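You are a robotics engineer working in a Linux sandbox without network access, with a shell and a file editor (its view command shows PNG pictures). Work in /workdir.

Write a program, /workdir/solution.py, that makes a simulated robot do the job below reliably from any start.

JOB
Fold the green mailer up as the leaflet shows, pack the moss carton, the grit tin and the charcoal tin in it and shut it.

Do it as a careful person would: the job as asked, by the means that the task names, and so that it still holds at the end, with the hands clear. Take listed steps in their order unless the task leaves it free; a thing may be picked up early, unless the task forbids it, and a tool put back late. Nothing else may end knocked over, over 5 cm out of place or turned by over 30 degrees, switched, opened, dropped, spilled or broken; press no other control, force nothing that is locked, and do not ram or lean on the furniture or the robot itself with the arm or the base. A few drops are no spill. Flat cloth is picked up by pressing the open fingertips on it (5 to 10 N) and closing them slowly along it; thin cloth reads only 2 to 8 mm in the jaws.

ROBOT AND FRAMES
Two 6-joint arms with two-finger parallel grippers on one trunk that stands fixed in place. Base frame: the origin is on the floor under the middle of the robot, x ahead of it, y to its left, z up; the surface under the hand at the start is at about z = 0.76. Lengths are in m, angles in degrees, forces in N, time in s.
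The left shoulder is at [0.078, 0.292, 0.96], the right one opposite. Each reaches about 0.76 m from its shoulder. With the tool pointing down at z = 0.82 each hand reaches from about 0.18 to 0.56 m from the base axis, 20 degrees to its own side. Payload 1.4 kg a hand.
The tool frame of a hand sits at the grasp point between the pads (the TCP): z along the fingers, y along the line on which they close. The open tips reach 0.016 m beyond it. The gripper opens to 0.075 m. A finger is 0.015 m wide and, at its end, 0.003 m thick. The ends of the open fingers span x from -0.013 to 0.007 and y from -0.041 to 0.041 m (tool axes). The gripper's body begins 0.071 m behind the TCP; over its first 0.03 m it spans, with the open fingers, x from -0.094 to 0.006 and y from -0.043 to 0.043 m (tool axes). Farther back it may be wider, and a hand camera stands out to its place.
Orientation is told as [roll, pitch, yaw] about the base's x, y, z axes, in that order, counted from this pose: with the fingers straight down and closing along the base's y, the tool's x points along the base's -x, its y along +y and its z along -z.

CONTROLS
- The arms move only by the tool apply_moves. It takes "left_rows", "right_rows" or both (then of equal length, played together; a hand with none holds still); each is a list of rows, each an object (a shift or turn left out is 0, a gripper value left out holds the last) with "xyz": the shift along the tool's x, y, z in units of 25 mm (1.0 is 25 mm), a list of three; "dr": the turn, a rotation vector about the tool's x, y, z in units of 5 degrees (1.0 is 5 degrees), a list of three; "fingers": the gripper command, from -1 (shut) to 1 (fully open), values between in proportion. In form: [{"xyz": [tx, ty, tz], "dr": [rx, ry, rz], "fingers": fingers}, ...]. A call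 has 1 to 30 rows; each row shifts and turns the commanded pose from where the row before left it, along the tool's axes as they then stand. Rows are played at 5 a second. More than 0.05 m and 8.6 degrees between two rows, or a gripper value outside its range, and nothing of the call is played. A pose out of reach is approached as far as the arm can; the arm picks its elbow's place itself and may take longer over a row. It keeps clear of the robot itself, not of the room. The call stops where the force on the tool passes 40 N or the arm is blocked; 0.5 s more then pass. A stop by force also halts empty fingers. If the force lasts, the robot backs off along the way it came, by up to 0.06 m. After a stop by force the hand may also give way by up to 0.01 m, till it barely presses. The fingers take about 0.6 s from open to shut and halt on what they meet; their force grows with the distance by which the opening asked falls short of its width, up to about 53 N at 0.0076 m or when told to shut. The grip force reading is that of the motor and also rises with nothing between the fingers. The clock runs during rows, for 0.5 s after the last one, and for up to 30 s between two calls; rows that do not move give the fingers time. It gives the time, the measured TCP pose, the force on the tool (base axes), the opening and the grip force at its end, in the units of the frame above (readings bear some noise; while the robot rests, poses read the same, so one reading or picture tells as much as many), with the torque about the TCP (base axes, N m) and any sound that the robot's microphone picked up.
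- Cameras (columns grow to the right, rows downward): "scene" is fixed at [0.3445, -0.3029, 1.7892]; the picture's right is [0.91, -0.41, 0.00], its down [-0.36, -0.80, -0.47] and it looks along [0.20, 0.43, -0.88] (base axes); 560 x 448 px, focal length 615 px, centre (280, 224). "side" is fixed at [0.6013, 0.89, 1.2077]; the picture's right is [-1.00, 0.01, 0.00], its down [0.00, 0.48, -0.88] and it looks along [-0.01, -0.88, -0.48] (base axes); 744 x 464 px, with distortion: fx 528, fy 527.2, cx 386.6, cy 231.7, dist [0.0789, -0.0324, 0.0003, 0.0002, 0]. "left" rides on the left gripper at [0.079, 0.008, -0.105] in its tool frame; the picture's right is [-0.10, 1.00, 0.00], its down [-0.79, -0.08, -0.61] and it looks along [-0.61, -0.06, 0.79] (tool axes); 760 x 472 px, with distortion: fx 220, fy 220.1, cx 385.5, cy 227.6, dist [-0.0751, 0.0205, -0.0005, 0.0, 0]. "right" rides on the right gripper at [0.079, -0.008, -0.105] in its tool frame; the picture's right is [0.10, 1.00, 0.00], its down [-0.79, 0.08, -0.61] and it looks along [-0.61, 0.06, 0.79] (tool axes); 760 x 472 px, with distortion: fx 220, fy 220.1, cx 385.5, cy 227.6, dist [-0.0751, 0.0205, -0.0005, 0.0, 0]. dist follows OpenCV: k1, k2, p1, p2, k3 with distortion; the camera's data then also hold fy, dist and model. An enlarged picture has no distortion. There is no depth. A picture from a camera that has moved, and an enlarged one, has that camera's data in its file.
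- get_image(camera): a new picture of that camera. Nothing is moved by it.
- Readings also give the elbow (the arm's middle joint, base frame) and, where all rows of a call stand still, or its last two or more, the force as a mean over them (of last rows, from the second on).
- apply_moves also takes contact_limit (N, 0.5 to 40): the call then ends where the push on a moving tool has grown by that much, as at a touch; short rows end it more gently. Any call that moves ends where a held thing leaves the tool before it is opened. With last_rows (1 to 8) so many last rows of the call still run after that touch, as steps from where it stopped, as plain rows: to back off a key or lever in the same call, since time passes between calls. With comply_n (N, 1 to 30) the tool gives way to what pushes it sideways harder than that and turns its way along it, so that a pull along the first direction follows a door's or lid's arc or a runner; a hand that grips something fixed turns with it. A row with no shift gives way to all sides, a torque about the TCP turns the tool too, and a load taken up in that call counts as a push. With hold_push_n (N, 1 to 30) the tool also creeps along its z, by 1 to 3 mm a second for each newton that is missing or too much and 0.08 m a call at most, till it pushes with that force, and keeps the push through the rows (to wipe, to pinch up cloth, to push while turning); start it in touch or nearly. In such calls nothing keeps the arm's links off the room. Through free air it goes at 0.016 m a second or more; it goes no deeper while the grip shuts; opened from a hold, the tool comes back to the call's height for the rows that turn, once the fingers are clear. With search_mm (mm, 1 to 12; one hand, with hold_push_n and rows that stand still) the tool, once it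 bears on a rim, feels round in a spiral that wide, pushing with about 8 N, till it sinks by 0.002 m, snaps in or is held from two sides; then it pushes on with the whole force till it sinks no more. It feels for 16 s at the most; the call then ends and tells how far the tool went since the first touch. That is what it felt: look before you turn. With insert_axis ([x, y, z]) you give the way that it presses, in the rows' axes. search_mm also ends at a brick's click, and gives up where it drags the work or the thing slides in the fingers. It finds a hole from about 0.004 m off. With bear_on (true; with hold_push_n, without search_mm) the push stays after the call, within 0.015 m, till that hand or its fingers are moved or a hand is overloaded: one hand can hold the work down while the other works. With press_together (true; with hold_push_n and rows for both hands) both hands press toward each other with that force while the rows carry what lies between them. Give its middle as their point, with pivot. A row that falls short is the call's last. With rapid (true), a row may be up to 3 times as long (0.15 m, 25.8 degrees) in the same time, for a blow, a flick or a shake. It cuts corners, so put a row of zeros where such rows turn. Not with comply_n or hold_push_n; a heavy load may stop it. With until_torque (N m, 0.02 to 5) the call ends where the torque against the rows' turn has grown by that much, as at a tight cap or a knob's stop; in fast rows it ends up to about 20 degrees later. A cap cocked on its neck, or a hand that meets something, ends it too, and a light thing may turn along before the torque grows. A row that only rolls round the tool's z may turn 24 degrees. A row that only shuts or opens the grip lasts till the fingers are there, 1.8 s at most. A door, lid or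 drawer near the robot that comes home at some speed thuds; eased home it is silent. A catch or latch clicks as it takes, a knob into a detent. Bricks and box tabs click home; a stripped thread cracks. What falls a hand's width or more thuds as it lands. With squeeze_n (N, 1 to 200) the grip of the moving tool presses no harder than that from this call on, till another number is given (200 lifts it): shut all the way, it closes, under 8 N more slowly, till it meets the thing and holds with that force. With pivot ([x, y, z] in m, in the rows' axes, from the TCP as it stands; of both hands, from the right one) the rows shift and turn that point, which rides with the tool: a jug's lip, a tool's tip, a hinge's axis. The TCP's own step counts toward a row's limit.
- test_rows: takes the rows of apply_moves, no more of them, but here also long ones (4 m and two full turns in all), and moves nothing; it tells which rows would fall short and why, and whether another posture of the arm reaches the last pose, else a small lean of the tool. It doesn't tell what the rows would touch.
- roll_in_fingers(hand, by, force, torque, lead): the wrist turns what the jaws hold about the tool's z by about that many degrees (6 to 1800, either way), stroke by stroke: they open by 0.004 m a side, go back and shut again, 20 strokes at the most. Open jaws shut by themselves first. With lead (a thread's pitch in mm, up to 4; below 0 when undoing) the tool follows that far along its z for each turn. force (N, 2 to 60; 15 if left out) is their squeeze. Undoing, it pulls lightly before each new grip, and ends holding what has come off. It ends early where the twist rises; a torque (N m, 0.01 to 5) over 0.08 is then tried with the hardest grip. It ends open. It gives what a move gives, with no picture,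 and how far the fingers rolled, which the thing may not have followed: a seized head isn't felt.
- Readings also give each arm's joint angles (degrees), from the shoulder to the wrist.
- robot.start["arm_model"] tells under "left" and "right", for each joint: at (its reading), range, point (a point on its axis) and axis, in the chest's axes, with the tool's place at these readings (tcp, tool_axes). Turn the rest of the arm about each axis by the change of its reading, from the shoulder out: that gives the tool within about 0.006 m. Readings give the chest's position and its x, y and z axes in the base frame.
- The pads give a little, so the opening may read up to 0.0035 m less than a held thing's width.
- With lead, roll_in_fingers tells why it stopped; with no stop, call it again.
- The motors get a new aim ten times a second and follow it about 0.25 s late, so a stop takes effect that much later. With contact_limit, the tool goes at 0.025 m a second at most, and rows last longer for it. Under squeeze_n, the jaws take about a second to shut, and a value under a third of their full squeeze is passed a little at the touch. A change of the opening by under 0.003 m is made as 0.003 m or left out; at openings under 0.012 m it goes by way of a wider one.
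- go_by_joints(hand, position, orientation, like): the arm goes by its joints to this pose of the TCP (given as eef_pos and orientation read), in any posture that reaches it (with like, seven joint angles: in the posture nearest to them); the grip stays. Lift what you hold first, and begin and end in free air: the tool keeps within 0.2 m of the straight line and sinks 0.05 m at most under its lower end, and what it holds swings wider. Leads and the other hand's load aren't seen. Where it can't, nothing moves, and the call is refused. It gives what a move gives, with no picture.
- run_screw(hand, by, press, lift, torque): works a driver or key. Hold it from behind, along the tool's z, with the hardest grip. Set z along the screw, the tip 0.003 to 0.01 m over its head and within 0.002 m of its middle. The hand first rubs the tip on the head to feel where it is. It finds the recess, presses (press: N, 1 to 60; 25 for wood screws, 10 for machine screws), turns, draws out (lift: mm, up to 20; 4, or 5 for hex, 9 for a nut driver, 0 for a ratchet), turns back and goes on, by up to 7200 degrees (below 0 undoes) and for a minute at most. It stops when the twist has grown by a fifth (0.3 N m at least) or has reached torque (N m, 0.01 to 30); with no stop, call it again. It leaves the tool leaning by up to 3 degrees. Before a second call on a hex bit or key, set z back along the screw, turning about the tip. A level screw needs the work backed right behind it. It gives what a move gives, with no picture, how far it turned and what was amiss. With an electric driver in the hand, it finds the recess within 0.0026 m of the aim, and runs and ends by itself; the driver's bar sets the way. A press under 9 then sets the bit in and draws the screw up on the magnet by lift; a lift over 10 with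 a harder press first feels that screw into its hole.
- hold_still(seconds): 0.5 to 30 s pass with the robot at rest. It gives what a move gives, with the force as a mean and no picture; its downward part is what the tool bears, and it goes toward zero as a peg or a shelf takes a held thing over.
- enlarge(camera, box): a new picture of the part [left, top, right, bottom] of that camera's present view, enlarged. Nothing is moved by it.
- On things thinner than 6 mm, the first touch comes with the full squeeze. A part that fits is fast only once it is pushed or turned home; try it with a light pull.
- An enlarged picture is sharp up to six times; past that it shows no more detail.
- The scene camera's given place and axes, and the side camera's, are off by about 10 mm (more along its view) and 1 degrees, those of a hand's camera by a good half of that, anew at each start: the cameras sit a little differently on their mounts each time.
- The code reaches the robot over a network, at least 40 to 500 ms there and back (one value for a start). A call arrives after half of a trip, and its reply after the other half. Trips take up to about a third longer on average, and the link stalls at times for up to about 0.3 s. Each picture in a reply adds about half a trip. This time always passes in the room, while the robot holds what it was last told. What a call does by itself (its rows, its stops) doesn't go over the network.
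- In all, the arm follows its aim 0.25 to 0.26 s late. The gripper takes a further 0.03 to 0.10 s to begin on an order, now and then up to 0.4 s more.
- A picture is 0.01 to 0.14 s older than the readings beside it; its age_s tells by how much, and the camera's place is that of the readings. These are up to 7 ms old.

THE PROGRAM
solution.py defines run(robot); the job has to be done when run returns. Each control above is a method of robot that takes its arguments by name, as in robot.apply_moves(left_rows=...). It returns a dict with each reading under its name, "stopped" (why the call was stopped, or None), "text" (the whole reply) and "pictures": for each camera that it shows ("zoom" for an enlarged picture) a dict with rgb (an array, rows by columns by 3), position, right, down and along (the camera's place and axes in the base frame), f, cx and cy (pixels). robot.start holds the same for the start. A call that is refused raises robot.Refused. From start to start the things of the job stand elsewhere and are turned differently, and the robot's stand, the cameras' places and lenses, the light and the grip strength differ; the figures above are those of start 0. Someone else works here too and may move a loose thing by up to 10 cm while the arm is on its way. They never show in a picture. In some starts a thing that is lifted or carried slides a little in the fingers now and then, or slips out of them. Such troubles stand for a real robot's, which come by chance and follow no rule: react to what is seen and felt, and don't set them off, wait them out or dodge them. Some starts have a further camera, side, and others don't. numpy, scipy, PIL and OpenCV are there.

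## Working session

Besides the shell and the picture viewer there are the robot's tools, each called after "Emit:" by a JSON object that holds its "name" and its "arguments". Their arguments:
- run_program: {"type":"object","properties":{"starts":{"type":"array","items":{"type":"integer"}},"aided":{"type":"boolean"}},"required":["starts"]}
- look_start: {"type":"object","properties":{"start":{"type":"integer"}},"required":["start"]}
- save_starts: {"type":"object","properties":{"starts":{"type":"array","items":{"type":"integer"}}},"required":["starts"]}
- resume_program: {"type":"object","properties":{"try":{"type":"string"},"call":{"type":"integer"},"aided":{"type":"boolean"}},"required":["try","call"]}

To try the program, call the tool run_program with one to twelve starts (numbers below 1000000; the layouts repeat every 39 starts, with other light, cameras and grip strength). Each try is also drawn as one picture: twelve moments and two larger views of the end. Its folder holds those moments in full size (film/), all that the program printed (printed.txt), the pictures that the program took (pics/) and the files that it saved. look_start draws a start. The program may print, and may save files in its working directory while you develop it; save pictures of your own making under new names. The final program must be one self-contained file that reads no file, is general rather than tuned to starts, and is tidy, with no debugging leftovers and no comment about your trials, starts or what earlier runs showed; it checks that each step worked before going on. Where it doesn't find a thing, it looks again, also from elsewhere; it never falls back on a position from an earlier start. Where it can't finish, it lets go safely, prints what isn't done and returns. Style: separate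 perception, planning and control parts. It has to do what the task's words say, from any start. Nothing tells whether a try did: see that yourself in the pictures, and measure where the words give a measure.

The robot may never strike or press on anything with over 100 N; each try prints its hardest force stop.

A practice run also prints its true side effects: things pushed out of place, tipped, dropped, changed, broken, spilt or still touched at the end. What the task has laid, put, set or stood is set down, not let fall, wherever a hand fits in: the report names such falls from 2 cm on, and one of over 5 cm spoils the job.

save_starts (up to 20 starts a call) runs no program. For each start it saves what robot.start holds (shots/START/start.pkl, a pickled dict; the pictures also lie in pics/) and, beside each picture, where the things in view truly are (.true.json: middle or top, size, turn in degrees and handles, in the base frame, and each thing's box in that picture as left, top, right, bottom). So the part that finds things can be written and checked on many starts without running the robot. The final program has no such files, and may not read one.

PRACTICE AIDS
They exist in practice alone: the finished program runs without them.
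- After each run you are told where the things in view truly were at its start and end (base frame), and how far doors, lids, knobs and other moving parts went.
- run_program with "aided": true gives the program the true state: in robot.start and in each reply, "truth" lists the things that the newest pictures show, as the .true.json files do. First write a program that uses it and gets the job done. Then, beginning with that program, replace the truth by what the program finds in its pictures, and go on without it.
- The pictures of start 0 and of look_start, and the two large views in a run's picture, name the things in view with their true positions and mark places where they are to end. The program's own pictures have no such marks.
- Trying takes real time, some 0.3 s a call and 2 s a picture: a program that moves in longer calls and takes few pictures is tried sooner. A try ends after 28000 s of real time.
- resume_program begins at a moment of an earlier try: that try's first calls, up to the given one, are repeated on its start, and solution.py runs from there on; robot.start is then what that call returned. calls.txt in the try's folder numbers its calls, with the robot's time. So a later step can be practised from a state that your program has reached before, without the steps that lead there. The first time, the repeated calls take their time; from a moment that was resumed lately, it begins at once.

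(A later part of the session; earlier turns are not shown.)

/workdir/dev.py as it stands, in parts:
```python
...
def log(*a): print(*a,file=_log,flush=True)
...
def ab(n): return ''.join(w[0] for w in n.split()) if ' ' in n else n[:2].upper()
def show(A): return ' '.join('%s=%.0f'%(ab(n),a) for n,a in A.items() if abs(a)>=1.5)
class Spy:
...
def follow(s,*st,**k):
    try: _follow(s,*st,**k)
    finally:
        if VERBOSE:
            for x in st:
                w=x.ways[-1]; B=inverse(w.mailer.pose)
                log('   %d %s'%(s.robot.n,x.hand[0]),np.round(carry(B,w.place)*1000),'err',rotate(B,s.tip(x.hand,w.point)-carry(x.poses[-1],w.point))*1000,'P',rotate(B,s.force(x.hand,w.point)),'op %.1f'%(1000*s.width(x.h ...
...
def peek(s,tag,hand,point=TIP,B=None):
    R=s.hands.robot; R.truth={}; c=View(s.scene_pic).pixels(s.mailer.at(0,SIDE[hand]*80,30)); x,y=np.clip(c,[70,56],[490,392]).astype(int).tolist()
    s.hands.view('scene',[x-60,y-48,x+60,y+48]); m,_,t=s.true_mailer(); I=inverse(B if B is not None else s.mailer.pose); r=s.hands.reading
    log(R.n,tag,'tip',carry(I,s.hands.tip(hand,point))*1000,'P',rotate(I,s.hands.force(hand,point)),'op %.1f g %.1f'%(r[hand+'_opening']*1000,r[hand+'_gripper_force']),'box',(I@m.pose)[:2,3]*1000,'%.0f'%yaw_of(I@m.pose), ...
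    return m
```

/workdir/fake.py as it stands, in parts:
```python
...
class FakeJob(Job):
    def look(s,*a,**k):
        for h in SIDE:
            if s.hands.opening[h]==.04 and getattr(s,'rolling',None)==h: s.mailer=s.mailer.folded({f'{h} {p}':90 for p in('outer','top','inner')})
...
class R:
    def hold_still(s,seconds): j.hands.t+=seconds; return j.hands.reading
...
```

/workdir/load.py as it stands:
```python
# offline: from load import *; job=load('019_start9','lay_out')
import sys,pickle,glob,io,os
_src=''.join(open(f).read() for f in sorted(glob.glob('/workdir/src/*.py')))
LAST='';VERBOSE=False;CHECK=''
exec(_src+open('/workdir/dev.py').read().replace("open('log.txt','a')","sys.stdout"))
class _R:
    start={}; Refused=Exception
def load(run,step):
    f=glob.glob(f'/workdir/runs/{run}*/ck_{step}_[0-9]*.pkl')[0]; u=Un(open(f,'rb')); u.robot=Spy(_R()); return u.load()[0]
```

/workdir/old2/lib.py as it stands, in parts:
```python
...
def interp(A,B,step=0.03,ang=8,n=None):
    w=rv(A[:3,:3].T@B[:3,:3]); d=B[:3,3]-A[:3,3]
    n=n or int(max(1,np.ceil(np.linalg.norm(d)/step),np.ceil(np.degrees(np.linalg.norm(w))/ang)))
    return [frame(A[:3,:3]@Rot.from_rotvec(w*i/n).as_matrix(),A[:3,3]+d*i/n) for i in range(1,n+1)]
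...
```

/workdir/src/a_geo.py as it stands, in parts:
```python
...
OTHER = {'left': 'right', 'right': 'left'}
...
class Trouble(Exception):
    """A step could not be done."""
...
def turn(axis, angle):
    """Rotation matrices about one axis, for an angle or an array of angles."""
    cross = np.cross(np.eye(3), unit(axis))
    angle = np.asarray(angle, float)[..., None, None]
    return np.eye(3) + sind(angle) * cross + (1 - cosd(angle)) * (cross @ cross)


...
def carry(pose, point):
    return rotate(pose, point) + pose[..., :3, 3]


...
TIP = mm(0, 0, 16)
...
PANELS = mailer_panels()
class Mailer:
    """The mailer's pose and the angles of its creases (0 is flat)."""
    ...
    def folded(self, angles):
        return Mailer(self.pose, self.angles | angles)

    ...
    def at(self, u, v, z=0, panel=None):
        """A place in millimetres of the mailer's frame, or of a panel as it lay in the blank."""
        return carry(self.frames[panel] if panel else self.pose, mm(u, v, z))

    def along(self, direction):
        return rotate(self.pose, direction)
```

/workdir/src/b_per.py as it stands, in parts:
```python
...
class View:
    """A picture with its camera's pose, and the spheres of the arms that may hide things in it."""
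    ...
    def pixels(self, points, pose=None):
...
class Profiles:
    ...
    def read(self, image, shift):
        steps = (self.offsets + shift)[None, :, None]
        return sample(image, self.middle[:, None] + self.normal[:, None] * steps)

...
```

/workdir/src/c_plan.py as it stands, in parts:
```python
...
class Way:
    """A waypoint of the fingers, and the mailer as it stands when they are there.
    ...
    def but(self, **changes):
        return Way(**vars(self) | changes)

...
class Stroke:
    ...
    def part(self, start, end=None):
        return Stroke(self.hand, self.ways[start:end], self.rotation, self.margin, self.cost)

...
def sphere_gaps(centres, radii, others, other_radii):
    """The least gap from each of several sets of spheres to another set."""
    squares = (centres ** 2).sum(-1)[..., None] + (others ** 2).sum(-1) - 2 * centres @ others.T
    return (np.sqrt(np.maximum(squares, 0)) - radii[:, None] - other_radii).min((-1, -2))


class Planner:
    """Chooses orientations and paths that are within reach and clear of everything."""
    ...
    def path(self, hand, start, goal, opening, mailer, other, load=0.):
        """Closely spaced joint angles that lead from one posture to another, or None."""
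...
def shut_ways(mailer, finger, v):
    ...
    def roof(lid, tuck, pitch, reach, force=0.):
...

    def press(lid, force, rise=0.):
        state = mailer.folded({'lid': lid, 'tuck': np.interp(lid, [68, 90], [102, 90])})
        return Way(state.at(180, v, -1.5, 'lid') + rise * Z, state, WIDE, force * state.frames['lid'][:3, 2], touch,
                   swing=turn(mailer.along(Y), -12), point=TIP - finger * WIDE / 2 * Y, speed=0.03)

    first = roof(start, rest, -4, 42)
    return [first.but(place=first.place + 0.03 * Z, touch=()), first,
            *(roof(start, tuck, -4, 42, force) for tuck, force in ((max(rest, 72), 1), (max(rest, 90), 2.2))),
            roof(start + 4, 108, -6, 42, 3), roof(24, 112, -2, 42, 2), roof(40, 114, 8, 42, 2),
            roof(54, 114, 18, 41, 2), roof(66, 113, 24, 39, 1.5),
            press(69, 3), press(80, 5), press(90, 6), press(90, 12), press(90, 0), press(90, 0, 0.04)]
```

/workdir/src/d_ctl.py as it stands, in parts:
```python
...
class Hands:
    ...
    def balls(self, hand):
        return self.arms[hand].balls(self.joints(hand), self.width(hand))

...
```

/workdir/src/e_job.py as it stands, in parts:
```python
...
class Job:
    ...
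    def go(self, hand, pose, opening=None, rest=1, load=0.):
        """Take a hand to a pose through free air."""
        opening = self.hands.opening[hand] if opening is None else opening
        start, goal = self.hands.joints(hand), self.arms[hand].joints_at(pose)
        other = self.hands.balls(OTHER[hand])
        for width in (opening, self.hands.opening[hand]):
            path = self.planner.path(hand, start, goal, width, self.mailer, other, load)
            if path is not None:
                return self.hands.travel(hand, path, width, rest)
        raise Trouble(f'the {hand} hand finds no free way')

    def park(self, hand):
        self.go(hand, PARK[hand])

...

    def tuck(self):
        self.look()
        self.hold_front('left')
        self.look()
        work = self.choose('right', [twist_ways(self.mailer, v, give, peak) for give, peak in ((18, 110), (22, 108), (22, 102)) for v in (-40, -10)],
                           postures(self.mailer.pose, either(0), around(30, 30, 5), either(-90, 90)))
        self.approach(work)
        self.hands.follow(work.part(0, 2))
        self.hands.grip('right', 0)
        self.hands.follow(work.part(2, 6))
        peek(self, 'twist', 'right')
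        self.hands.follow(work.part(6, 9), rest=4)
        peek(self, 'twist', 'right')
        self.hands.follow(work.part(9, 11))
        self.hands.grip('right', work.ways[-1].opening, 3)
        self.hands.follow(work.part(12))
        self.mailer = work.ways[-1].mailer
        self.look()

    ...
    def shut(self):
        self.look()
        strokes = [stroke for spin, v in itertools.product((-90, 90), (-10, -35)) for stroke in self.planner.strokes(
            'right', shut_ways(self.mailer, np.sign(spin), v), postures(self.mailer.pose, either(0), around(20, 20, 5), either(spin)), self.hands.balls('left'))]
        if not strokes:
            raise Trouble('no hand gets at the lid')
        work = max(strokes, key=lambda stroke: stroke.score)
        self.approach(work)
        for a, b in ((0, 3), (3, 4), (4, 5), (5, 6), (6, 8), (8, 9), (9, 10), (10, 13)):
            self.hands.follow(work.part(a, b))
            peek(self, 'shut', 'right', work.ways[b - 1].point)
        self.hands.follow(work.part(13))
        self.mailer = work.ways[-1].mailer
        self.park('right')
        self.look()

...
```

View /workdir/runs/057_start22/film.png

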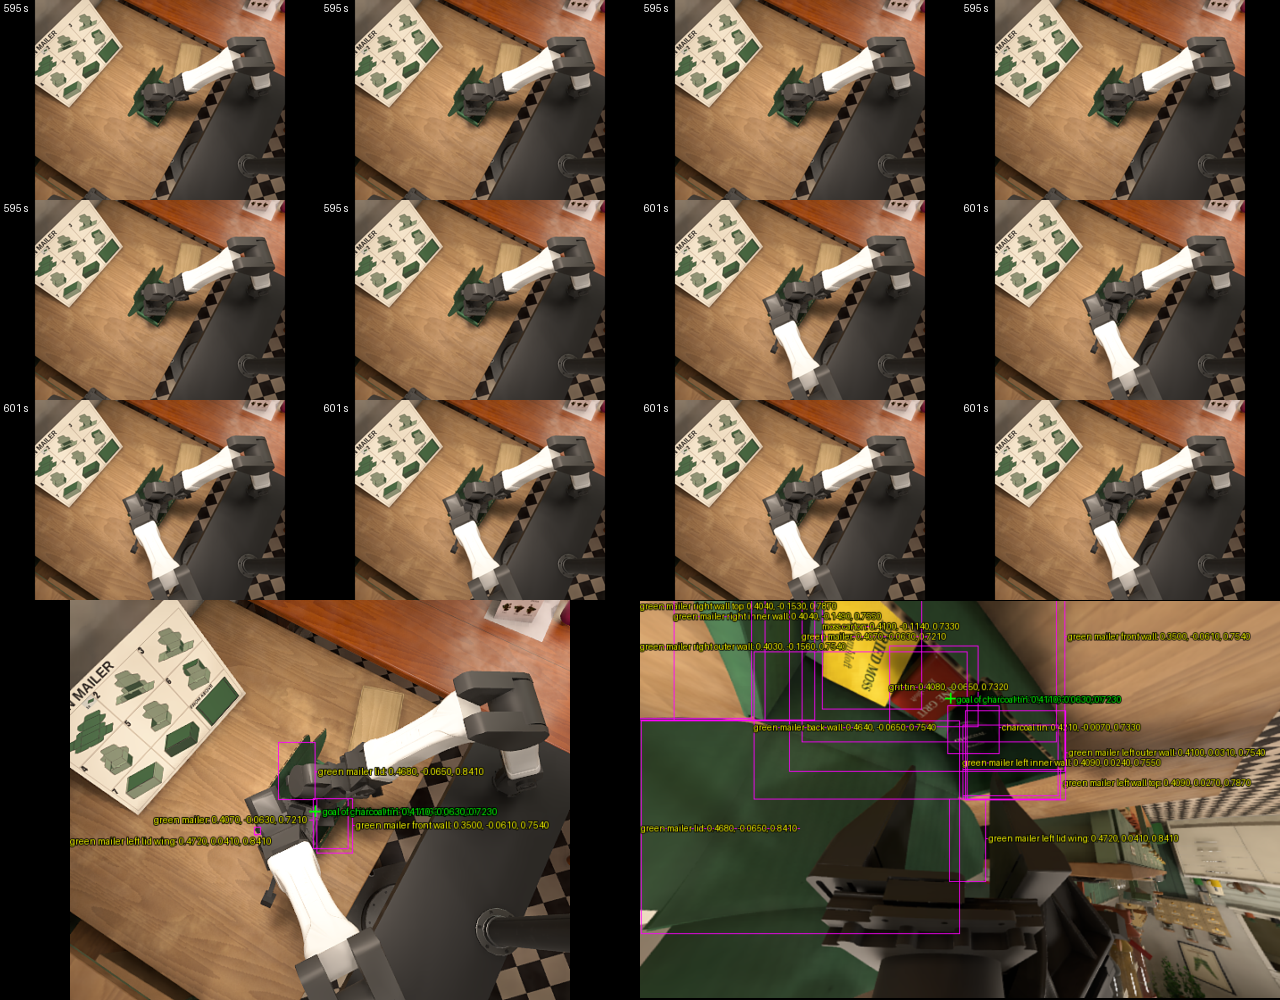

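```bash
cd /workdir && python3 - <<'E'
s=open('src/e_job.py').read()
s=s.replace("""    def tuck(self):
        self.look()
""","""    def tuck(self):
        self.park('right')
        self.look()
""")
s=s.replace("""        other = self.hands.balls(OTHER[hand])
        for width in (opening, self.hands.opening[hand]):
""","""        other = self.hands.balls(OTHER[hand])
        if sphere_gaps(*self.arms[hand].balls(goal, opening), *other) < Planner.APART / 2:
            raise Trouble(f'the other arm is in the way of the {hand} hand')
        for width in (opening, self.hands.opening[hand]):
""")
open('src/e_job.py','w').write(s)
E
export OMP_NUM_THREADS=1; python3 fake.py 22 | tail -1; ./mk shut 054_start22 pack
cat > lg <<'E'
#!/bin/bash
# ./lg RUN [lines]
cat runs/$1*/log.txt | grep -v "TXT\|goods\|KEY" | sed 's/ [lr][fb]e=\(89\|90\)//g; s/ [lr][oti]=\(88\|89\|90\|91\)//g; s/ tab .*//; s/  */ /g; s/\[ /[/g' | cut -c1-170 | tail -${2:-90}
E
chmod +x lg
```

```text
22 [410. -55.] 601s survey 99/0s lay_out 21/1s raise_front 5/2s set_out 23/0s raise_back 1/2s overbend 1/1s left_ears -2/2s right_ears -2/1s right_side 8/1s right_over -5/0s left_side 6/1s left_over -5/0s pack -8/4s tuck 1/0s right_wing 12/1s left_wing -4/0s shut 4/1s
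runs/054_start22/ck_pack_342.pkl
```

Emit:
{"name": "resume_program", "arguments": {"try": "054_start22", "call": 342, "aided": true}}

```text
start 22: the program ran to its end; ended at 734 s after 109 calls; force stops 0; side effects: none; picture: runs/058_start22/film.png
truly, at the start (base frame, m): green mailer middle [0.377, 0.072, 0.721], turned -94.0 degrees; moss carton middle [0.384, -0.323, 0.736], turned 15.0 degrees; green mailer inside top [0.381, 0.072, 0.723], turned -94.0 degrees; grit tin middle [0.359, -0.245, 0.735], turned 23.0 degrees; charcoal tin middle [0.409, -0.401, 0.736], turned 22.0 degrees; green mailer right front ear middle [0.281, -0.036, 0.721], turned to -0.0 degrees (shut 90.0, open 0.0); green mailer front wall middle [0.288, 0.079, 0.721], turned to 0.0 degrees (shut 90.0, open 0.0); goods tray middle [0.384, -0.323, 0.725], turned 18.0 degrees; green mailer right outer wall middle [0.368, -0.054, 0.721], turned to -0.0 degrees (shut 90.0, open 0.0); green mailer right wall top middle [0.365, -0.089, 0.721], turned to 0.0 degrees (shut 90.0, open 0.0); green mailer right inner wall middle [0.362, -0.124, 0.721], turned to 0.0 degrees (shut 90.0, open 0.0); green mailer right back ear middle [0.456, -0.049, 0.721], turned to 0.0 degrees (shut 90.0, open 0.0); green mailer left front ear middle [0.298, 0.193, 0.721], turned to -0.0 degrees (shut 90.0, open 0.0); green mailer back wall middle [0.466, 0.065, 0.721], turned to -0.0 degrees (shut 90.0, open 0.0); green mailer left outer wall middle [0.386, 0.198, 0.721], turned to -0.0 degrees (shut 90.0, open 0.0); green mailer left wall top middle [0.389, 0.234, 0.721], turned to 0.0 degrees (shut 90.0, open 0.0)
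truly, at the end (base frame, m): green mailer middle [0.384, -0.073, 0.721], turned -97.0 degrees; moss carton middle [0.382, -0.124, 0.733], turned -1.0 degrees; grit tin middle [0.386, -0.075, 0.732], turned -11.0 degrees; green mailer right wall top middle [0.372, -0.162, 0.787], turned to 86.8 degrees (shut 90.0, open 0.0); goods tray middle [0.384, -0.323, 0.725], turned 18.0 degrees; green mailer right lid wing middle [0.372, -0.154, 0.774], turned to 88.8 degrees (shut 90.0, open 0.0); green mailer right outer wall middle [0.372, -0.165, 0.754], turned to 89.6 degrees (shut 90.0, open 0.0); green mailer right inner wall middle [0.373, -0.158, 0.755], turned to 92.6 degrees (shut 90.0, open 0.0); green mailer right back ear middle [0.404, -0.166, 0.753], turned to 89.5 degrees (shut 90.0, open 0.0); green mailer lid middle [0.388, -0.073, 0.798], turned to 79.7 degrees (shut 90.0, open 0.0); green mailer tuck flap middle [0.332, -0.066, 0.78], turned to 96.8 degrees (shut 90.0, open 0.0); green mailer front wall middle [0.327, -0.065, 0.754], turned to 88.5 degrees (shut 90.0, open 0.0); green mailer back wall middle [0.44, -0.08, 0.754], turned to 88.7 degrees (shut 90.0, open 0.0); green mailer left wall top middle [0.395, 0.017, 0.787], turned to 88.9 degrees (shut 90.0, open 0.0); green mailer left front ear middle [0.363, 0.021, 0.753], turned to 89.5 degrees (shut 90.0, open 0.0); green mailer left lid wing middle [0.393, 0.009, 0.774], turned to 88.8 degrees (shut 90.0, open 0.0)
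truly, parts that move: green mailer right front ear turns from 90 (shut) to 0 (open) degrees: -0 at the start, -0 to 89.5 on the way, 89.5 at the end; green mailer front wall turns from 90 (shut) to 0 (open) degrees: 0 at the start, 0 to 91.2 on the way, 88.5 at the end; green mailer right outer wall turns from 90 (shut) to 0 (open) degrees: -0 at the start, -0 to 89.6 on the way, 89.6 at the end; green mailer right wall top turns from 90 (shut) to 0 (open) degrees: 0 at the start, 0 to 88.5 on the way, 86.8 at the end; green mailer right inner wall turns from 90 (shut) to 0 (open) degrees: 0 at the start, 0 to 92.6 on the way, 92.6 at the end; green mailer right back ear turns from 90 (shut) to 0 (open) degrees: 0 at the start, 0 to 89.5 on the way, 89.5 at the end; green mailer left front ear turns from 90 (shut) to 0 (open) degrees: -0 at the start, -0 to 89.5 on the way, 89.5 at the end; green mailer back wall turns from 90 (shut) to 0 (open) degrees: -0 at the start, -0 to 91.2 on the way, 88.7 at the end
```

```bash
cd /workdir; ./lg 058
```

```text
== tuck 342 595s
349 599s LOOK [414. -56.] -2 tilt 0 FR=89 BA=88 LI=-2 ?lfe,lbe,li
 351 l [-57. 20. 37.] err [2.6 -0.6 4.7] P [0.3 -1.6 -2.3] op 30.5
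 353 l [-57. 20. 37.] err [1.5 -1.4 4.5] P [0.6 -1.5 -2.7] op 2.5
 354 l [-57. 20. 37.] err [3. -2.4 5.9] P [0.1 -1.1 -14.1] op 2.5
360 613s LOOK [415. -56.] -2 tilt 0 FR=89 BA=89 ?TU,lfe,rw
 362 r [63. -40. 209.] err [-0.1 0.1 2.3] P [-0.5 -0.5 0.4] op 32.5
 364 r [37. -40. 197.] err [-1. 0. 1.3] P [1.7 0.5 -0.3] op 2.0
365 twist tip [35.6 -40. 198.6] P [1.7 0.5 -0.3] op 2.0 g 55.0 box [0. 0.] -0 FR=89 BA=88 TU=50
 366 r [70. -40. 173.] err [-1. -1.3 2.8] P [3.3 1.2 -1.1] op 2.0
367 twist tip [68.6 -41.3 175.8] P [3.3 1.2 -1.1] op 2.0 g 55.3 box [0. 0.] -0 FR=89 BA=85 LI=-15 TU=97
 368 r [36. -40. 196.] err [-1.5 -0.1 0.8] P [0.2 0.6 -1.2] op 2.0
 370 r [36. -40. 196.] err [1.3 2.5 0.3] P [-2.9 -3.7 1.6] op 20.0
376 633s LOOK [415. -56.] -2 tilt 0 FR=89 BA=89 TU=51 ?LI,lfe,lw,rbe
== right_wing 376 633s
 378 r [20. -92. 131.] err [7.3 -8.4 -2.4] P [-3.2 4.8 0.3] op 50.0
379 half tip [27. -100.1 128.2] P [-3.2 4.8 0.3] op 50.0 g 0.1 box [0. 0.] -0 FR=91 BA=91 LI=10 rw=42
 380 r [44. -44. 130.] err [1.2 -4.1 -1. ] P [-0.6 1.9 0.2] op 17.3
381 peak tip [45.7 -48.1 128.6] P [-0.6 1.9 0.2] op 17.3 g 0.9 box [0.9 2. ] 1 FR=89 BA=90 TU=50 rw=158
 382 r [-4. -114. 132.] err [-1.4 1.9 1.8] P [-1. -1.8 0.7] op 72.2
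387 647s LOOK [416. -54.] -1 tilt 0 FR=89 BA=90 TU=51 rw=86 ?TU,lfe,lw
 389 l [-57. 20. 37.] err [1.5 -0.7 4.6] P [0.3 -1.1 -1.9] op 2.5
 391 l [-58. 20. 87.] err [-0.3 0.5 -1.2] P [-0.1 0.2 0.7] op 31.5
== left_wing 392 661s
398 661s LOOK [416. -54.] -1 tilt 0 FR=89 BA=90 TU=50 rw=86 ?lfe,lbe,li
 400 r [-57. -30. 37.] err [0.5 1. 2. ] P [-0.1 -0.5 0.6] op 32.3
 402 r [-57. -30. 37.] err [0.7 1. 2. ] P [-0.5 -0.9 0.9] op 2.5
 403 r [-57. -30. 37.] err [2.4 0.8 3. ] P [-0.6 -0.4 -11.7] op 2.5
 405 l [17. 92. 130.] err [6.9 3.9 -0.2] P [-0.8 -3.5 0.6] op 49.5
406 half tip [23.8 96.1 129.4] P [-0.8 -3.5 0.6] op 49.5 g 0.1 box [0. 0.] -0 FR=91 BA=92 LI=5 lw=59
 407 l [42. 44. 129.] err [3.5 5.7 0.8] P [0.4 -3.3 1.3] op 17.3
408 peak tip [45.1 49.8 130.1] P [0.4 -3.3 1.3] op 17.3 g 0.8 box [1. -2.] -1 FR=89 BA=90 TU=50 lw=159
 409 l [-7. 114. 130.] err [-2.3 -1.3 -2.9] P [1.7 -0. 1.9] op 72.0
416 688s LOOK [417. -56.] -2 tilt 0 FR=89 BA=90 TU=50 lw=87 ri=92 rw=86 ?rfe
 418 r [-57. -30. 37.] err [1.4 1.3 2.3] P [-0.2 -0.3 -0.1] op 2.5
 420 r [-58. -30. 87.] err [-1.9 0.6 -1.8] P [-0.4 -1.6 1.9] op 32.5
== shut 420 698s
426 698s LOOK [417. -55.] -2 tilt 0 FR=89 BA=90 TU=50 lw=87 ri=92 rw=86 ?lbe,li,rfe
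 428 r [17. -10. 190.] err [0.3 0.6 0.9] P [-0.2 -0.5 -0.6] op 47.5
429 shut tip [17.2 -9.4 190.8] P [-0.2 -0.5 -0.6] op 47.5 g 0.3 box [0. 0.] -0 FR=89 BA=90 LI=3 TU=71 ri=92 rw=86
 430 r [14. -10. 177.] err [-2.1 0.2 2.1] P [0.2 -0.1 -2.4] op 47.5
431 shut tip [12.3 -9.8 179.1] P [0.2 -0.1 -2.4] op 47.5 g 0.6 box [0. 0.] -0 FR=89 BA=90 LI=5 TU=88 ri=92 rw=86
 432 r [9. -10. 161.] err [-3.4 -0.2 4.3] P [0.4 0.1 -3.2] op 47.5
433 shut tip [5.9 -10.2 165.2] P [0.4 0.1 -3.2] op 47.5 g 0.3 box [0. 0.] -0 FR=89 BA=90 LI=10 TU=104 ri=92 rw=86
 434 r [-18. -10. 137.] err [1.3 0.4 5.6] P [-1.9 0.6 -4.7] op 45.0
435 shut tip [-17. -9.6 142.4] P [-1.9 0.6 -4.7] op 45.0 g 2.4 box [0. 0.] -0 FR=89 BA=91 LI=20 TU=114 ri=92 rw=86
 436 r [-42. -10. 91.] err [-8.1 0.9 -4.3] P [-0.7 -1. -2.2] op 47.3
437 shut tip [-49.9 -9.1 86.3] P [-0.7 -1. -2.2] op 47.3 g 3.4 box [-1. -0.] -0 FR=89 BA=91 LI=63 TU=109 ri=92 rw=88
 438 r [-45. -10. 72.] err [-8.2 0.7 -1.1] P [0.9 0.3 -4. ] op 50.5
439 shut tip [-53.6 -9.3 70.6] P [0.9 0.3 -4. ] op 50.5 g 2.2 box [0. 0.] -0 FR=89 BA=91 LI=72 TU=103 ri=92 rw=89
 440 r [2. -10. 89.] err [-5.3 -1.2 -4. ] P [-3.1 -1.6 1.8] op 75.0
441 shut tip [-3. -11.2 84.7] P [-3.1 -1.6 1.8] op 75.0 g 0.1 box [-21.9 -3.8] -3 FR=88 BA=91 LI=70 TU=102 ri=92 rw=89
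 442 r [-2. -10. 68.] err [1.4 -0.4 6.5] P [2.1 2.1 -17.7] op 74.7
443 shut tip [-0.7 -10.4 74.4] P [2.1 2.1 -17.7] op 74.7 g 0.0 box [-20.9 -3.7] -3 FR=86 BA=88 LI=88 TU=94 rt=87 ri=92 rw=89
 444 r [-2. -10. 108.] err [-2.8 -1.7 -5. ] P [-1.4 -1.1 3.4] op 75.0
451 733s LOOK [392. -67.] -7 tilt 0 FR=88 BA=89 LI=80 TU=97 lw=89 rt=87 ri=93 rw=89 ?lbe,li
```

View /workdir/runs/058_start22/film.png

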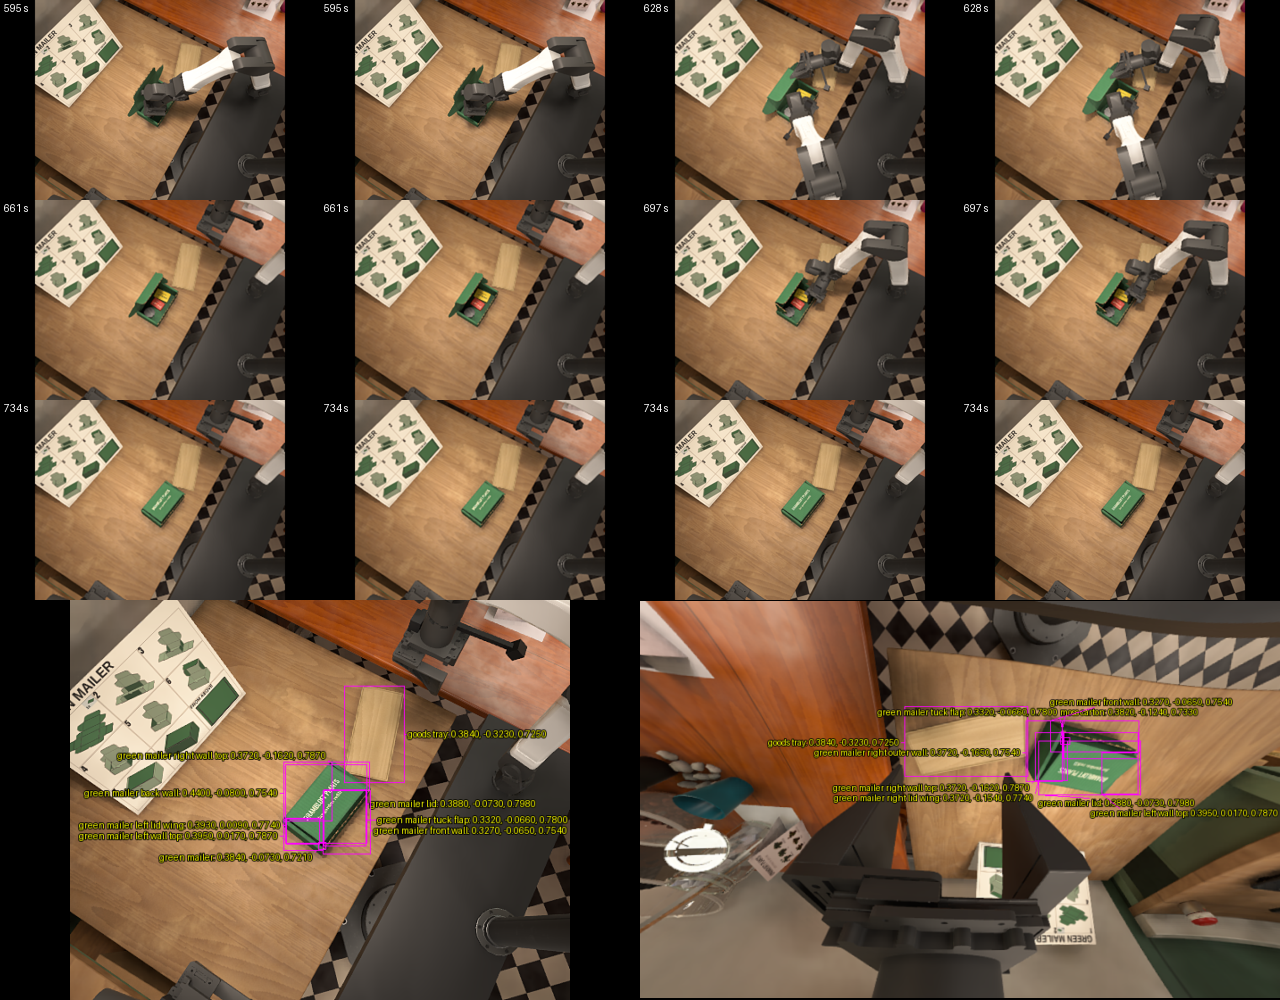

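```bash
cd /workdir && grep goods runs/058*/log.txt | tail -3 | cut -c1-200; python3 - <<'E'
s=open('src/c_plan.py').read()
old=s[s.index("    def press(lid, force, rise"):]
new='''    def press(lid, force, rise=0.):
        state = mailer.folded({'lid': lid, 'tuck': np.interp(lid, [62, 90], [105, 91])})
        return Way(state.at(192, v, -1.5, 'lid') + rise * Z, state, 0.062, -force * Z, touch,
                   swing=turn(mailer.along(Y), np.interp(lid, [62, 90], [-12, 2])),
                   point=TIP - finger * 0.031 * Y, speed=0.03)

    first = roof(start, rest, -4, 42)
    return [first.but(place=first.place + 0.03 * Z, touch=()), first,
            *(roof(start, tuck, -4, 42, force) for tuck, force in ((max(rest, 72), 1), (max(rest, 90), 2.2))),
            roof(start + 6, 104, -6, 42, 2.5), roof(24, 106, -2, 40, 1.5), roof(40, 108, 8, 38, 1),
            roof(52, 111, 16, 36, 1), roof(62, 111, 20, 34, 1),
            press(68, 2), press(80, 3), press(90, 5), press(90, 14), press(90, 0), press(90, 0, 0.04)]
'''
s=s.replace(old,new)
open('src/c_plan.py','w').write(s)
s=open('src/e_job.py').read()
old=s[s.index("        for a, b in ((0, 3), (3, 4)"):s.index("    STEPS = ")]
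new='''        for a, b in ((0, 5), (5, 6), (6, 7), (7, 8), (8, 9), (9, 10), (10, 13)):
            self.hands.follow(work.part(a, b))
            peek(self, 'shut', 'right', work.ways[b - 1].point)
        for dwell in (25, 25, 0):
            self.hands.follow(work.part(13))
            peek(self, 'free', 'right', work.ways[-1].point)
            if dwell:
                self.hands.follow(work.part(11, 13))
                self.hands.robot.hold_still(seconds=dwell)
                peek(self, 'held', 'right', work.ways[-1].point)
        self.hands.robot.hold_still(seconds=15)
        self.mailer = work.ways[-1].mailer
        self.park('right')
        self.look()

'''
s=s.replace(old,new)
open('src/e_job.py','w').write(s)
s=open('dev.py').read()
s=s.replace("'%s=%.0f'%(ab(n),a) for n,a in A.items() if abs(a)>=1.5","('%s=%.1f' if n in('lid','back') and A.get('lid',0)>70 else '%s=%.0f')%(ab(n),a) for n,a in A.items() if abs(a)>=1.5")
open('dev.py','w').write(s)
E
export OMP_NUM_THREADS=1; python3 fake.py 22 -v | tail -3; ./mk shut 054_start22 pack
```

```text
    goods ('moss', array([  4.8, -50.9,  13. ]), 6, 0) ('grit', array([ 2.1, -1.9, 13. ]), -3, 0) ('char', array([13. , 56.5, 14. ]), -18, 0)
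    goods ('moss', array([  4.8, -50.9,  13. ]), 6, 0) ('grit', array([ 2.1, -2.9, 12. ]), -3, 0) ('char', array([13.1, 55.5, 13. ]), -18, 0)
    goods ('moss', array([  4.2, -50.9,  13. ]), 6, 0) ('grit', array([ 2.2, -1.7, 12. ]), -4, 0) ('char', array([14.3, 56.2, 13. ]), -19, 0)
shut
     r [ 13. -10. 199.] [0, 30, 90] m 10.8
22 [410. -55.] 684s survey 99/0s lay_out 21/1s raise_front 5/2s set_out 23/0s raise_back 1/2s overbend 1/1s left_ears -2/2s right_ears -2/1s right_side 8/1s right_over -5/0s left_side 6/1s left_over -5/0s pack -8/4s tuck 1/1s right_wing 12/1s left_wing -4/0s shut 11/1s
runs/054_start22/ck_pack_342.pkl
```

Emit:
{"name": "resume_program", "arguments": {"try": "054_start22", "call": 342, "aided": true}}

```text
start 22: the program ran to its end; ended at 820 s after 120 calls; force stops 0; side effects: none; picture: runs/059_start22/film.png
truly, at the start (base frame, m): green mailer middle [0.377, 0.072, 0.721], turned -94.0 degrees; moss carton middle [0.384, -0.323, 0.736], turned 15.0 degrees; green mailer inside top [0.381, 0.072, 0.723], turned -94.0 degrees; grit tin middle [0.359, -0.245, 0.735], turned 23.0 degrees; charcoal tin middle [0.409, -0.401, 0.736], turned 22.0 degrees; green mailer right front ear middle [0.281, -0.036, 0.721], turned to -0.0 degrees (shut 90.0, open 0.0); green mailer front wall middle [0.288, 0.079, 0.721], turned to 0.0 degrees (shut 90.0, open 0.0); goods tray middle [0.384, -0.323, 0.725], turned 18.0 degrees; green mailer right outer wall middle [0.368, -0.054, 0.721], turned to -0.0 degrees (shut 90.0, open 0.0); green mailer right wall top middle [0.365, -0.089, 0.721], turned to 0.0 degrees (shut 90.0, open 0.0); green mailer right inner wall middle [0.362, -0.124, 0.721], turned to 0.0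 degrees (shut 90.0, open 0.0); green mailer right back ear middle [0.456, -0.049, 0.721], turned to 0.0 degrees (shut 90.0, open 0.0); green mailer left front ear middle [0.298, 0.193, 0.721], turned to -0.0 degrees (shut 90.0, open 0.0); green mailer back wall middle [0.466, 0.065, 0.721], turned to -0.0 degrees (shut 90.0, open 0.0); green mailer left outer wall middle [0.386, 0.198, 0.721], turned to -0.0 degrees (shut 90.0, open 0.0); green mailer left wall top middle [0.389, 0.234, 0.721], turned to 0.0 degrees (shut 90.0, open 0.0)
truly, at the end (base frame, m): green mailer middle [0.403, -0.064, 0.721], turned -93.0 degrees; moss carton middle [0.406, -0.115, 0.733], turned 3.0 degrees; goods tray middle [0.384, -0.323, 0.725], turned 18.0 degrees; green mailer right wall top middle [0.399, -0.154, 0.787], turned to 87.6 degrees (shut 90.0, open 0.0); green mailer right front ear middle [0.367, -0.152, 0.753], turned to 89.5 degrees (shut 90.0, open 0.0); green mailer right outer wall middle [0.398, -0.157, 0.754], turned to 89.6 degrees (shut 90.0, open 0.0); green mailer right lid wing middle [0.4, -0.146, 0.76], turned to 89.1 degrees (shut 90.0, open 0.0); green mailer right inner wall middle [0.399, -0.15, 0.755], turned to 91.8 degrees (shut 90.0, open 0.0); green mailer right back ear middle [0.429, -0.155, 0.752], turned to 89.5 degrees (shut 90.0, open 0.0); green mailer lid middle [0.403, -0.064, 0.784], turned to 91.5 degrees (shut 90.0, open 0.0); green mailer front wall middle [0.346, -0.061, 0.754], turned to 89.5 degrees (shut 90.0, open 0.0); green mailer tuck flap middle [0.349, -0.061, 0.753], turned to 88.1 degrees (shut 90.0, open 0.0); green mailer back wall middle [0.459, -0.066, 0.754], turned to 90.9 degrees (shut 90.0, open 0.0); green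 mailer left wall top middle [0.407, 0.026, 0.787], turned to 89.4 degrees (shut 90.0, open 0.0); green mailer left outer wall middle [0.407, 0.03, 0.754], turned to 89.6 degrees (shut 90.0, open 0.0); green mailer left inner wall middle [0.407, 0.023, 0.755], turned to 90.0 degrees (shut 90.0, open 0.0)
truly, parts that move: green mailer right front ear turns from 90 (shut) to 0 (open) degrees: -0 at the start, -0 to 89.5 on the way, 89.5 at the end; green mailer front wall turns from 90 (shut) to 0 (open) degrees: 0 at the start, 0 to 91.2 on the way, 89.5 at the end; green mailer right outer wall turns from 90 (shut) to 0 (open) degrees: -0 at the start, -0 to 89.6 on the way, 89.6 at the end; green mailer right wall top turns from 90 (shut) to 0 (open) degrees: 0 at the start, 0 to 88.5 on the way, 87.6 at the end; green mailer right inner wall turns from 90 (shut) to 0 (open) degrees: 0 at the start, 0 to 91.8 on the way, 91.8 at the end; green mailer right back ear turns from 90 (shut) to 0 (open) degrees: 0 at the start, 0 to 89.5 on the way, 89.5 at the end; green mailer left front ear turns from 90 (shut) to 0 (open) degrees: -0 at the start, -0 to 89.5 on the way, 89.5 at the end; green mailer back wall turns from 90 (shut) to 0 (open) degrees: -0 at the start, -0 to 91.2 on the way, 90.9 at the end
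```

```bash
cd /workdir; ./lg 059 36
```

```text
405 half tip [22.2 95.3 129.2] P [-1.7 -2.4 -0.7] op 50.3 g 0.0 box [0. 0.] -0 FR=91 BA=92 LI=5 lw=65
 406 l [42. 44. 129.] err [3.5 5. 1.4] P [-0.2 -2.5 0.4] op 17.3
407 peak tip [45.1 49. 130.6] P [-0.2 -2.5 0.4] op 17.3 g 1.1 box [1. -1.] -1 FR=89 BA=90 LI=-2 TU=50 lw=160
 408 l [-7. 114. 130.] err [-2.7 -1.2 -2. ] P [1.7 -0.1 1.9] op 72.0
415 688s LOOK [417. -56.] -2 tilt 0 FR=89 BA=90 TU=50 lw=88 ri=92 rw=86 ?rfe
 417 r [-57. -30. 37.] err [1.1 1.7 1.9] P [-0.2 -0.8 0.7] op 2.5
 419 r [-58. -30. 87.] err [-2.8 1.2 -2.3] P [-0.4 -2.1 2.6] op 32.5
== shut 419 698s
425 698s LOOK [417. -55.] -2 tilt 0 FR=89 BA=90 TU=50 lw=88 ri=92 rw=86 ?lbe,rfe
 427 r [6. -10. 162.] err [-1.8 0. 5. ] P [0.2 0.4 -3.3] op 47.5
428 shut tip [4.3 -10. 167.5] P [0.2 0.4 -3.3] op 47.5 g 0.7 box [0. 0.] -0 FR=89 BA=90 LI=11 TU=99 ri=92 rw=86
 429 r [-19. -10. 142.] err [1.1 1. 5. ] P [-1.4 0.3 -3.4] op 44.7
430 shut tip [-18.3 -9. 146.5] P [-1.4 0.3 -3.4] op 44.7 g 2.3 box [0. 0.] -0 FR=89 BA=91 LI=20 TU=108 ri=92 rw=86
 431 r [-35. -10. 119.] err [1.7 1.6 6.8] P [-0. 1.6 -5.4] op 44.7
432 shut tip [-33.3 -8.4 125.4] P [-0. 1.6 -5.4] op 44.7 g 2.1 box [0. 0.] -0 FR=89 BA=91 LI=34 TU=111 ri=92 rw=87
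 STOP left model [0. 0. 0.] read [0.1 0.6 0.6] push [0. 0. 0.]
 STOP right model [0. 0. 0.] read [1. 0.9 -2.2] push [-0.6 0. -1.8]
 434 r [-41. -10. 100.] err [1.3 3.3 6.2] P [0.1 0.7 -4.1] op 42.3
435 shut tip [-40. -6.7 105.8] P [0.1 0.7 -4.1] op 42.3 g 2.7 box [0. 0.] -0 FR=89 BA=91 LI=47 TU=116 ri=92 rw=88
 436 r [-45. -10. 84.] err [-2. 2.8 4.7] P [1.9 1.9 -7.3] op 45.7
437 shut tip [-47.4 -7.2 88.8] P [1.9 1.9 -7.3] op 45.7 g 2.6 box [1. 1.] -0 FR=89 BA=91 LI=60 TU=108 ri=92 rw=88
 438 r [-8. -10. 94.] err [8.3 2.7 6.8] P [-1.5 -0.5 -1.2] op 62.0
439 shut tip [0. -7.3 101.1] P [-1.5 -0.5 -1.2] op 62.0 g 0.3 box [1. 1.] -0 FR=89 BA=91 LI=61 TU=105 ri=92 rw=88
 440 r [-14. -10. 68.] err [6. -1.9 1.9] P [-1.4 -0.1 -13.1] op 62.0
441 shut tip [-8. -11.9 69.9] P [-1.4 -0.1 -13.1] op 62.0 g 0.0 box [-8.9 -4.3] -1 FR=89 BA=91.2 LI=91.3 TU=88 ri=92 rw=89
 442 r [-14. -10. 108.] err [-1.4 -3.6 -5.8] P [-0.6 -0.3 2.5] op 62.0
443 free tip [-15.4 -13.6 102.2] P [-0.6 -0.3 2.5] op 62.0 g 0.0 box [-8.9 -4.3] -1 FR=89 BA=91.2 LI=91.2 TU=88 ri=92 rw=89
 444 r [-14. -10. 68.] err [-9.3 -11. 1.5] P [0.7 2.3 -18.2] op 61.5
446 held tip [-23.3 -21. 69.5] P [0.7 2.3 -18.2] op 61.5 g 0.1 box [-8.9 -4.3] -1 FR=89 BA=90.9 LI=91.5 TU=88 ri=92 rw=89
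 447 r [-14. -10. 108.] err [-1. -3.4 -6.3] P [-0.2 0. 1. ] op 62.0
448 free tip [-15. -13.4 101.7] P [-0.2 0. 1. ] op 62.0 g 0.1 box [-7.9 -3.3] -1 FR=89 BA=90.9 LI=91.5 TU=88 ri=92 rw=89
 449 r [-14. -10. 68.] err [-8.3 -10.5 1.4] P [0.9 2.6 -19.2] op 61.5
451 held tip [-22.3 -20.5 69.4] P [0.9 2.6 -19.2] op 61.5 g 0.0 box [-6.9 -3.2] -1 FR=90 BA=90.9 LI=91.5 TU=88 ri=92 rw=89
 452 r [-14. -10. 108.] err [-1.4 -2.8 -5.9] P [-0.3 -0.3 1.6] op 62.0
453 free tip [-15.4 -12.8 102.1] P [-0.3 -0.3 1.6] op 62.0 g 0.0 box [-5.9 -2.2] -1 FR=90 BA=90.9 LI=91.5 TU=88 ri=92 rw=89
462 819s LOOK [411. -57.] -3 tilt 0 FR=90 BA=90.9 LI=91.5 TU=88 lw=88 ri=92 rw=89 ?lbe,lw
```

```bash
cd /workdir
cp -r src src_059; cat > lk.py <<'E'
import pickle,glob
def looks(pattern):
    out=[]
    for f in sorted(glob.glob(f'/workdir/runs/{pattern}/looks.pkl')):
        with open(f,'rb') as h:
            while True:
                try: d=pickle.load(h)
                except EOFError: break
                d['run']=f.split('/')[-2]; out.append(d)
    return out
E
python3 - <<'E'
import sys; sys.path.insert(0,'/workdir')
from lk import *
import collections
L=looks('*'); print(collections.Counter(d['run'] for d in L))
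d=L[-1]; print({k:(v[0]['rgb'].shape,v[0]['f']) for k,v in d['views'].items()})
E
du -sh runs; df -h . | tail -1
```

```text
Counter({'041_start22': 18, '054_start22': 14, '039_start22': 13, '034_start22': 12, '018_start9': 10, '032_start22': 9, '038_start22': 9, '055_start22': 9, '019_start9': 8, '024_start9': 8, '033_start22': 8, '044_start22': 8, '048_start22': 8, '052_start22': 8, '058_start22': 8, '059_start22': 8, '031_start22': 7, '043_start22': 7, '056_start22': 7, '022_start22': 6, '024_start22': 6, '035_start22': 6, '029_start22': 5, '042_start22': 5, '019_start22': 4, '045_start22': 4, '046_start22': 4, '047_start22': 4, '049_start22': 4, '050_start22': 4, '051_start22': 4, '053_start22': 4, '030_start22': 3, '037_start22': 3, '036_start22': 2, '057_start22': 2, '020_start9': 1, '022_start9': 1, '023_start22': 1, '026_start22': 1, '040_start22': 1})
{'scene': ((448, 560, 3), 1180.9), 'left': ((472, 760, 3), 220.0), 'right': ((472, 760, 3), 220.0)}
1.9G	runs
/dev/vda        252G  3.5G   78G   5% /
```

```bash
cd /workdir && cat > ov.py <<'E'
exec(open('/workdir/load.py').read())
from lk import *
def views_of(d):
    V={}
    for n,(pic,pose,bl) in d['views'].items():
        v=View(pic); v.pose=pose; v.blockers=bl; v.raw=pic['rgb']; V[n]=v
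    return V
def draw(v,m,col=(255,0,255),img=None,k=1):
    img=cv2.resize(v.raw,None,fx=k,fy=k,interpolation=cv2.INTER_CUBIC) if img is None else img
    for n,f in m.frames.items():
        o=PANELS[n].outline; P=np.vstack([np.linspace(a,b,8) for a,b in zip(o,np.roll(o,-1,0))])
        W=carry(f,P); ok=(W-v.pose[:3,3])@v.pose[:3,2]>0.01
        px=(v.pixels(W)+.5)*k-.5
        for p in px[ok]:
            if abs(p).max()<3000: cv2.circle(img,(int(round(p[0])),int(round(p[1]))),1,col,-1)
    return img
def sheet(ds,name,over=True,h=330):
    rows=[]
    for d in ds:
        V=views_of(d); m=Mailer(*d['truth']); r=[]
        for n,v in V.items():
            im=draw(v,m) if over else v.raw.copy()
            im=cv2.resize(im,(int(im.shape[1]*h/im.shape[0]),h),interpolation=cv2.INTER_AREA); cv2.putText(im,f"{d['run'][:3]} {d['call']} {n}",(3,14),0,.5,(255,255,0),1); r.append(im)
        rows.append(np.hstack(r))
    cv2.imwrite(name,np.vstack(rows)[...,::-1])
E
python3 - <<'E'
exec(open('/workdir/ov.py').read())
L=looks('041*')
for d in L: print(d['call'],show(d['truth'][1]))
sheet([L[i] for i in (2,5,8,11)],'a.png',False,300)
E
```

```text
84 FR=77 BA=5 LI=4
93 FR=77 BA=31
102 FR=77 BA=77
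111 FR=96 BA=77 lfe=-40 rfe=-40
118 FR=96 BA=77 lfe=-40 rfe=-40
126 FR=90 BA=76 lfe=-40 rfe=-40
133 FR=90 BA=76 lfe=78 rfe=-40
141 FR=90 BA=67 lfe=78 lbe=76 rfe=-40
151 FR=87 BA=67 lfe=78 lbe=76 rfe=-40
159 FR=90 BA=67 lfe=78 lbe=76 rfe=-40
166 FR=90 BA=67 lfe=78 lbe=76 rfe=76
173 FR=90 BA=64 lfe=78 lbe=76 rfe=76 rbe=75
202 FR=89 BA=64 lfe=77 lbe=76 rfe=85 rbe=75 ro=43
210 FR=89 BA=92 lfe=77 lbe=90 rfe=84 rbe=88 ro=41
239 FR=88 BA=92 lfe=77 lbe=94 rfe=89 rbe=89 ro=70 rt=14 ri=104
245 FR=87 BA=92 lfe=77 lbe=93 rfe=87 rbe=89 ro=70 rt=16 ri=101
249 FR=87 BA=92 lfe=77 lbe=93 rfe=87 rbe=89 ro=70 rt=16 ri=102
252 FR=87 BA=92 lfe=77 lbe=93 rfe=87 rbe=89 ro=70 rt=16 ri=102
```

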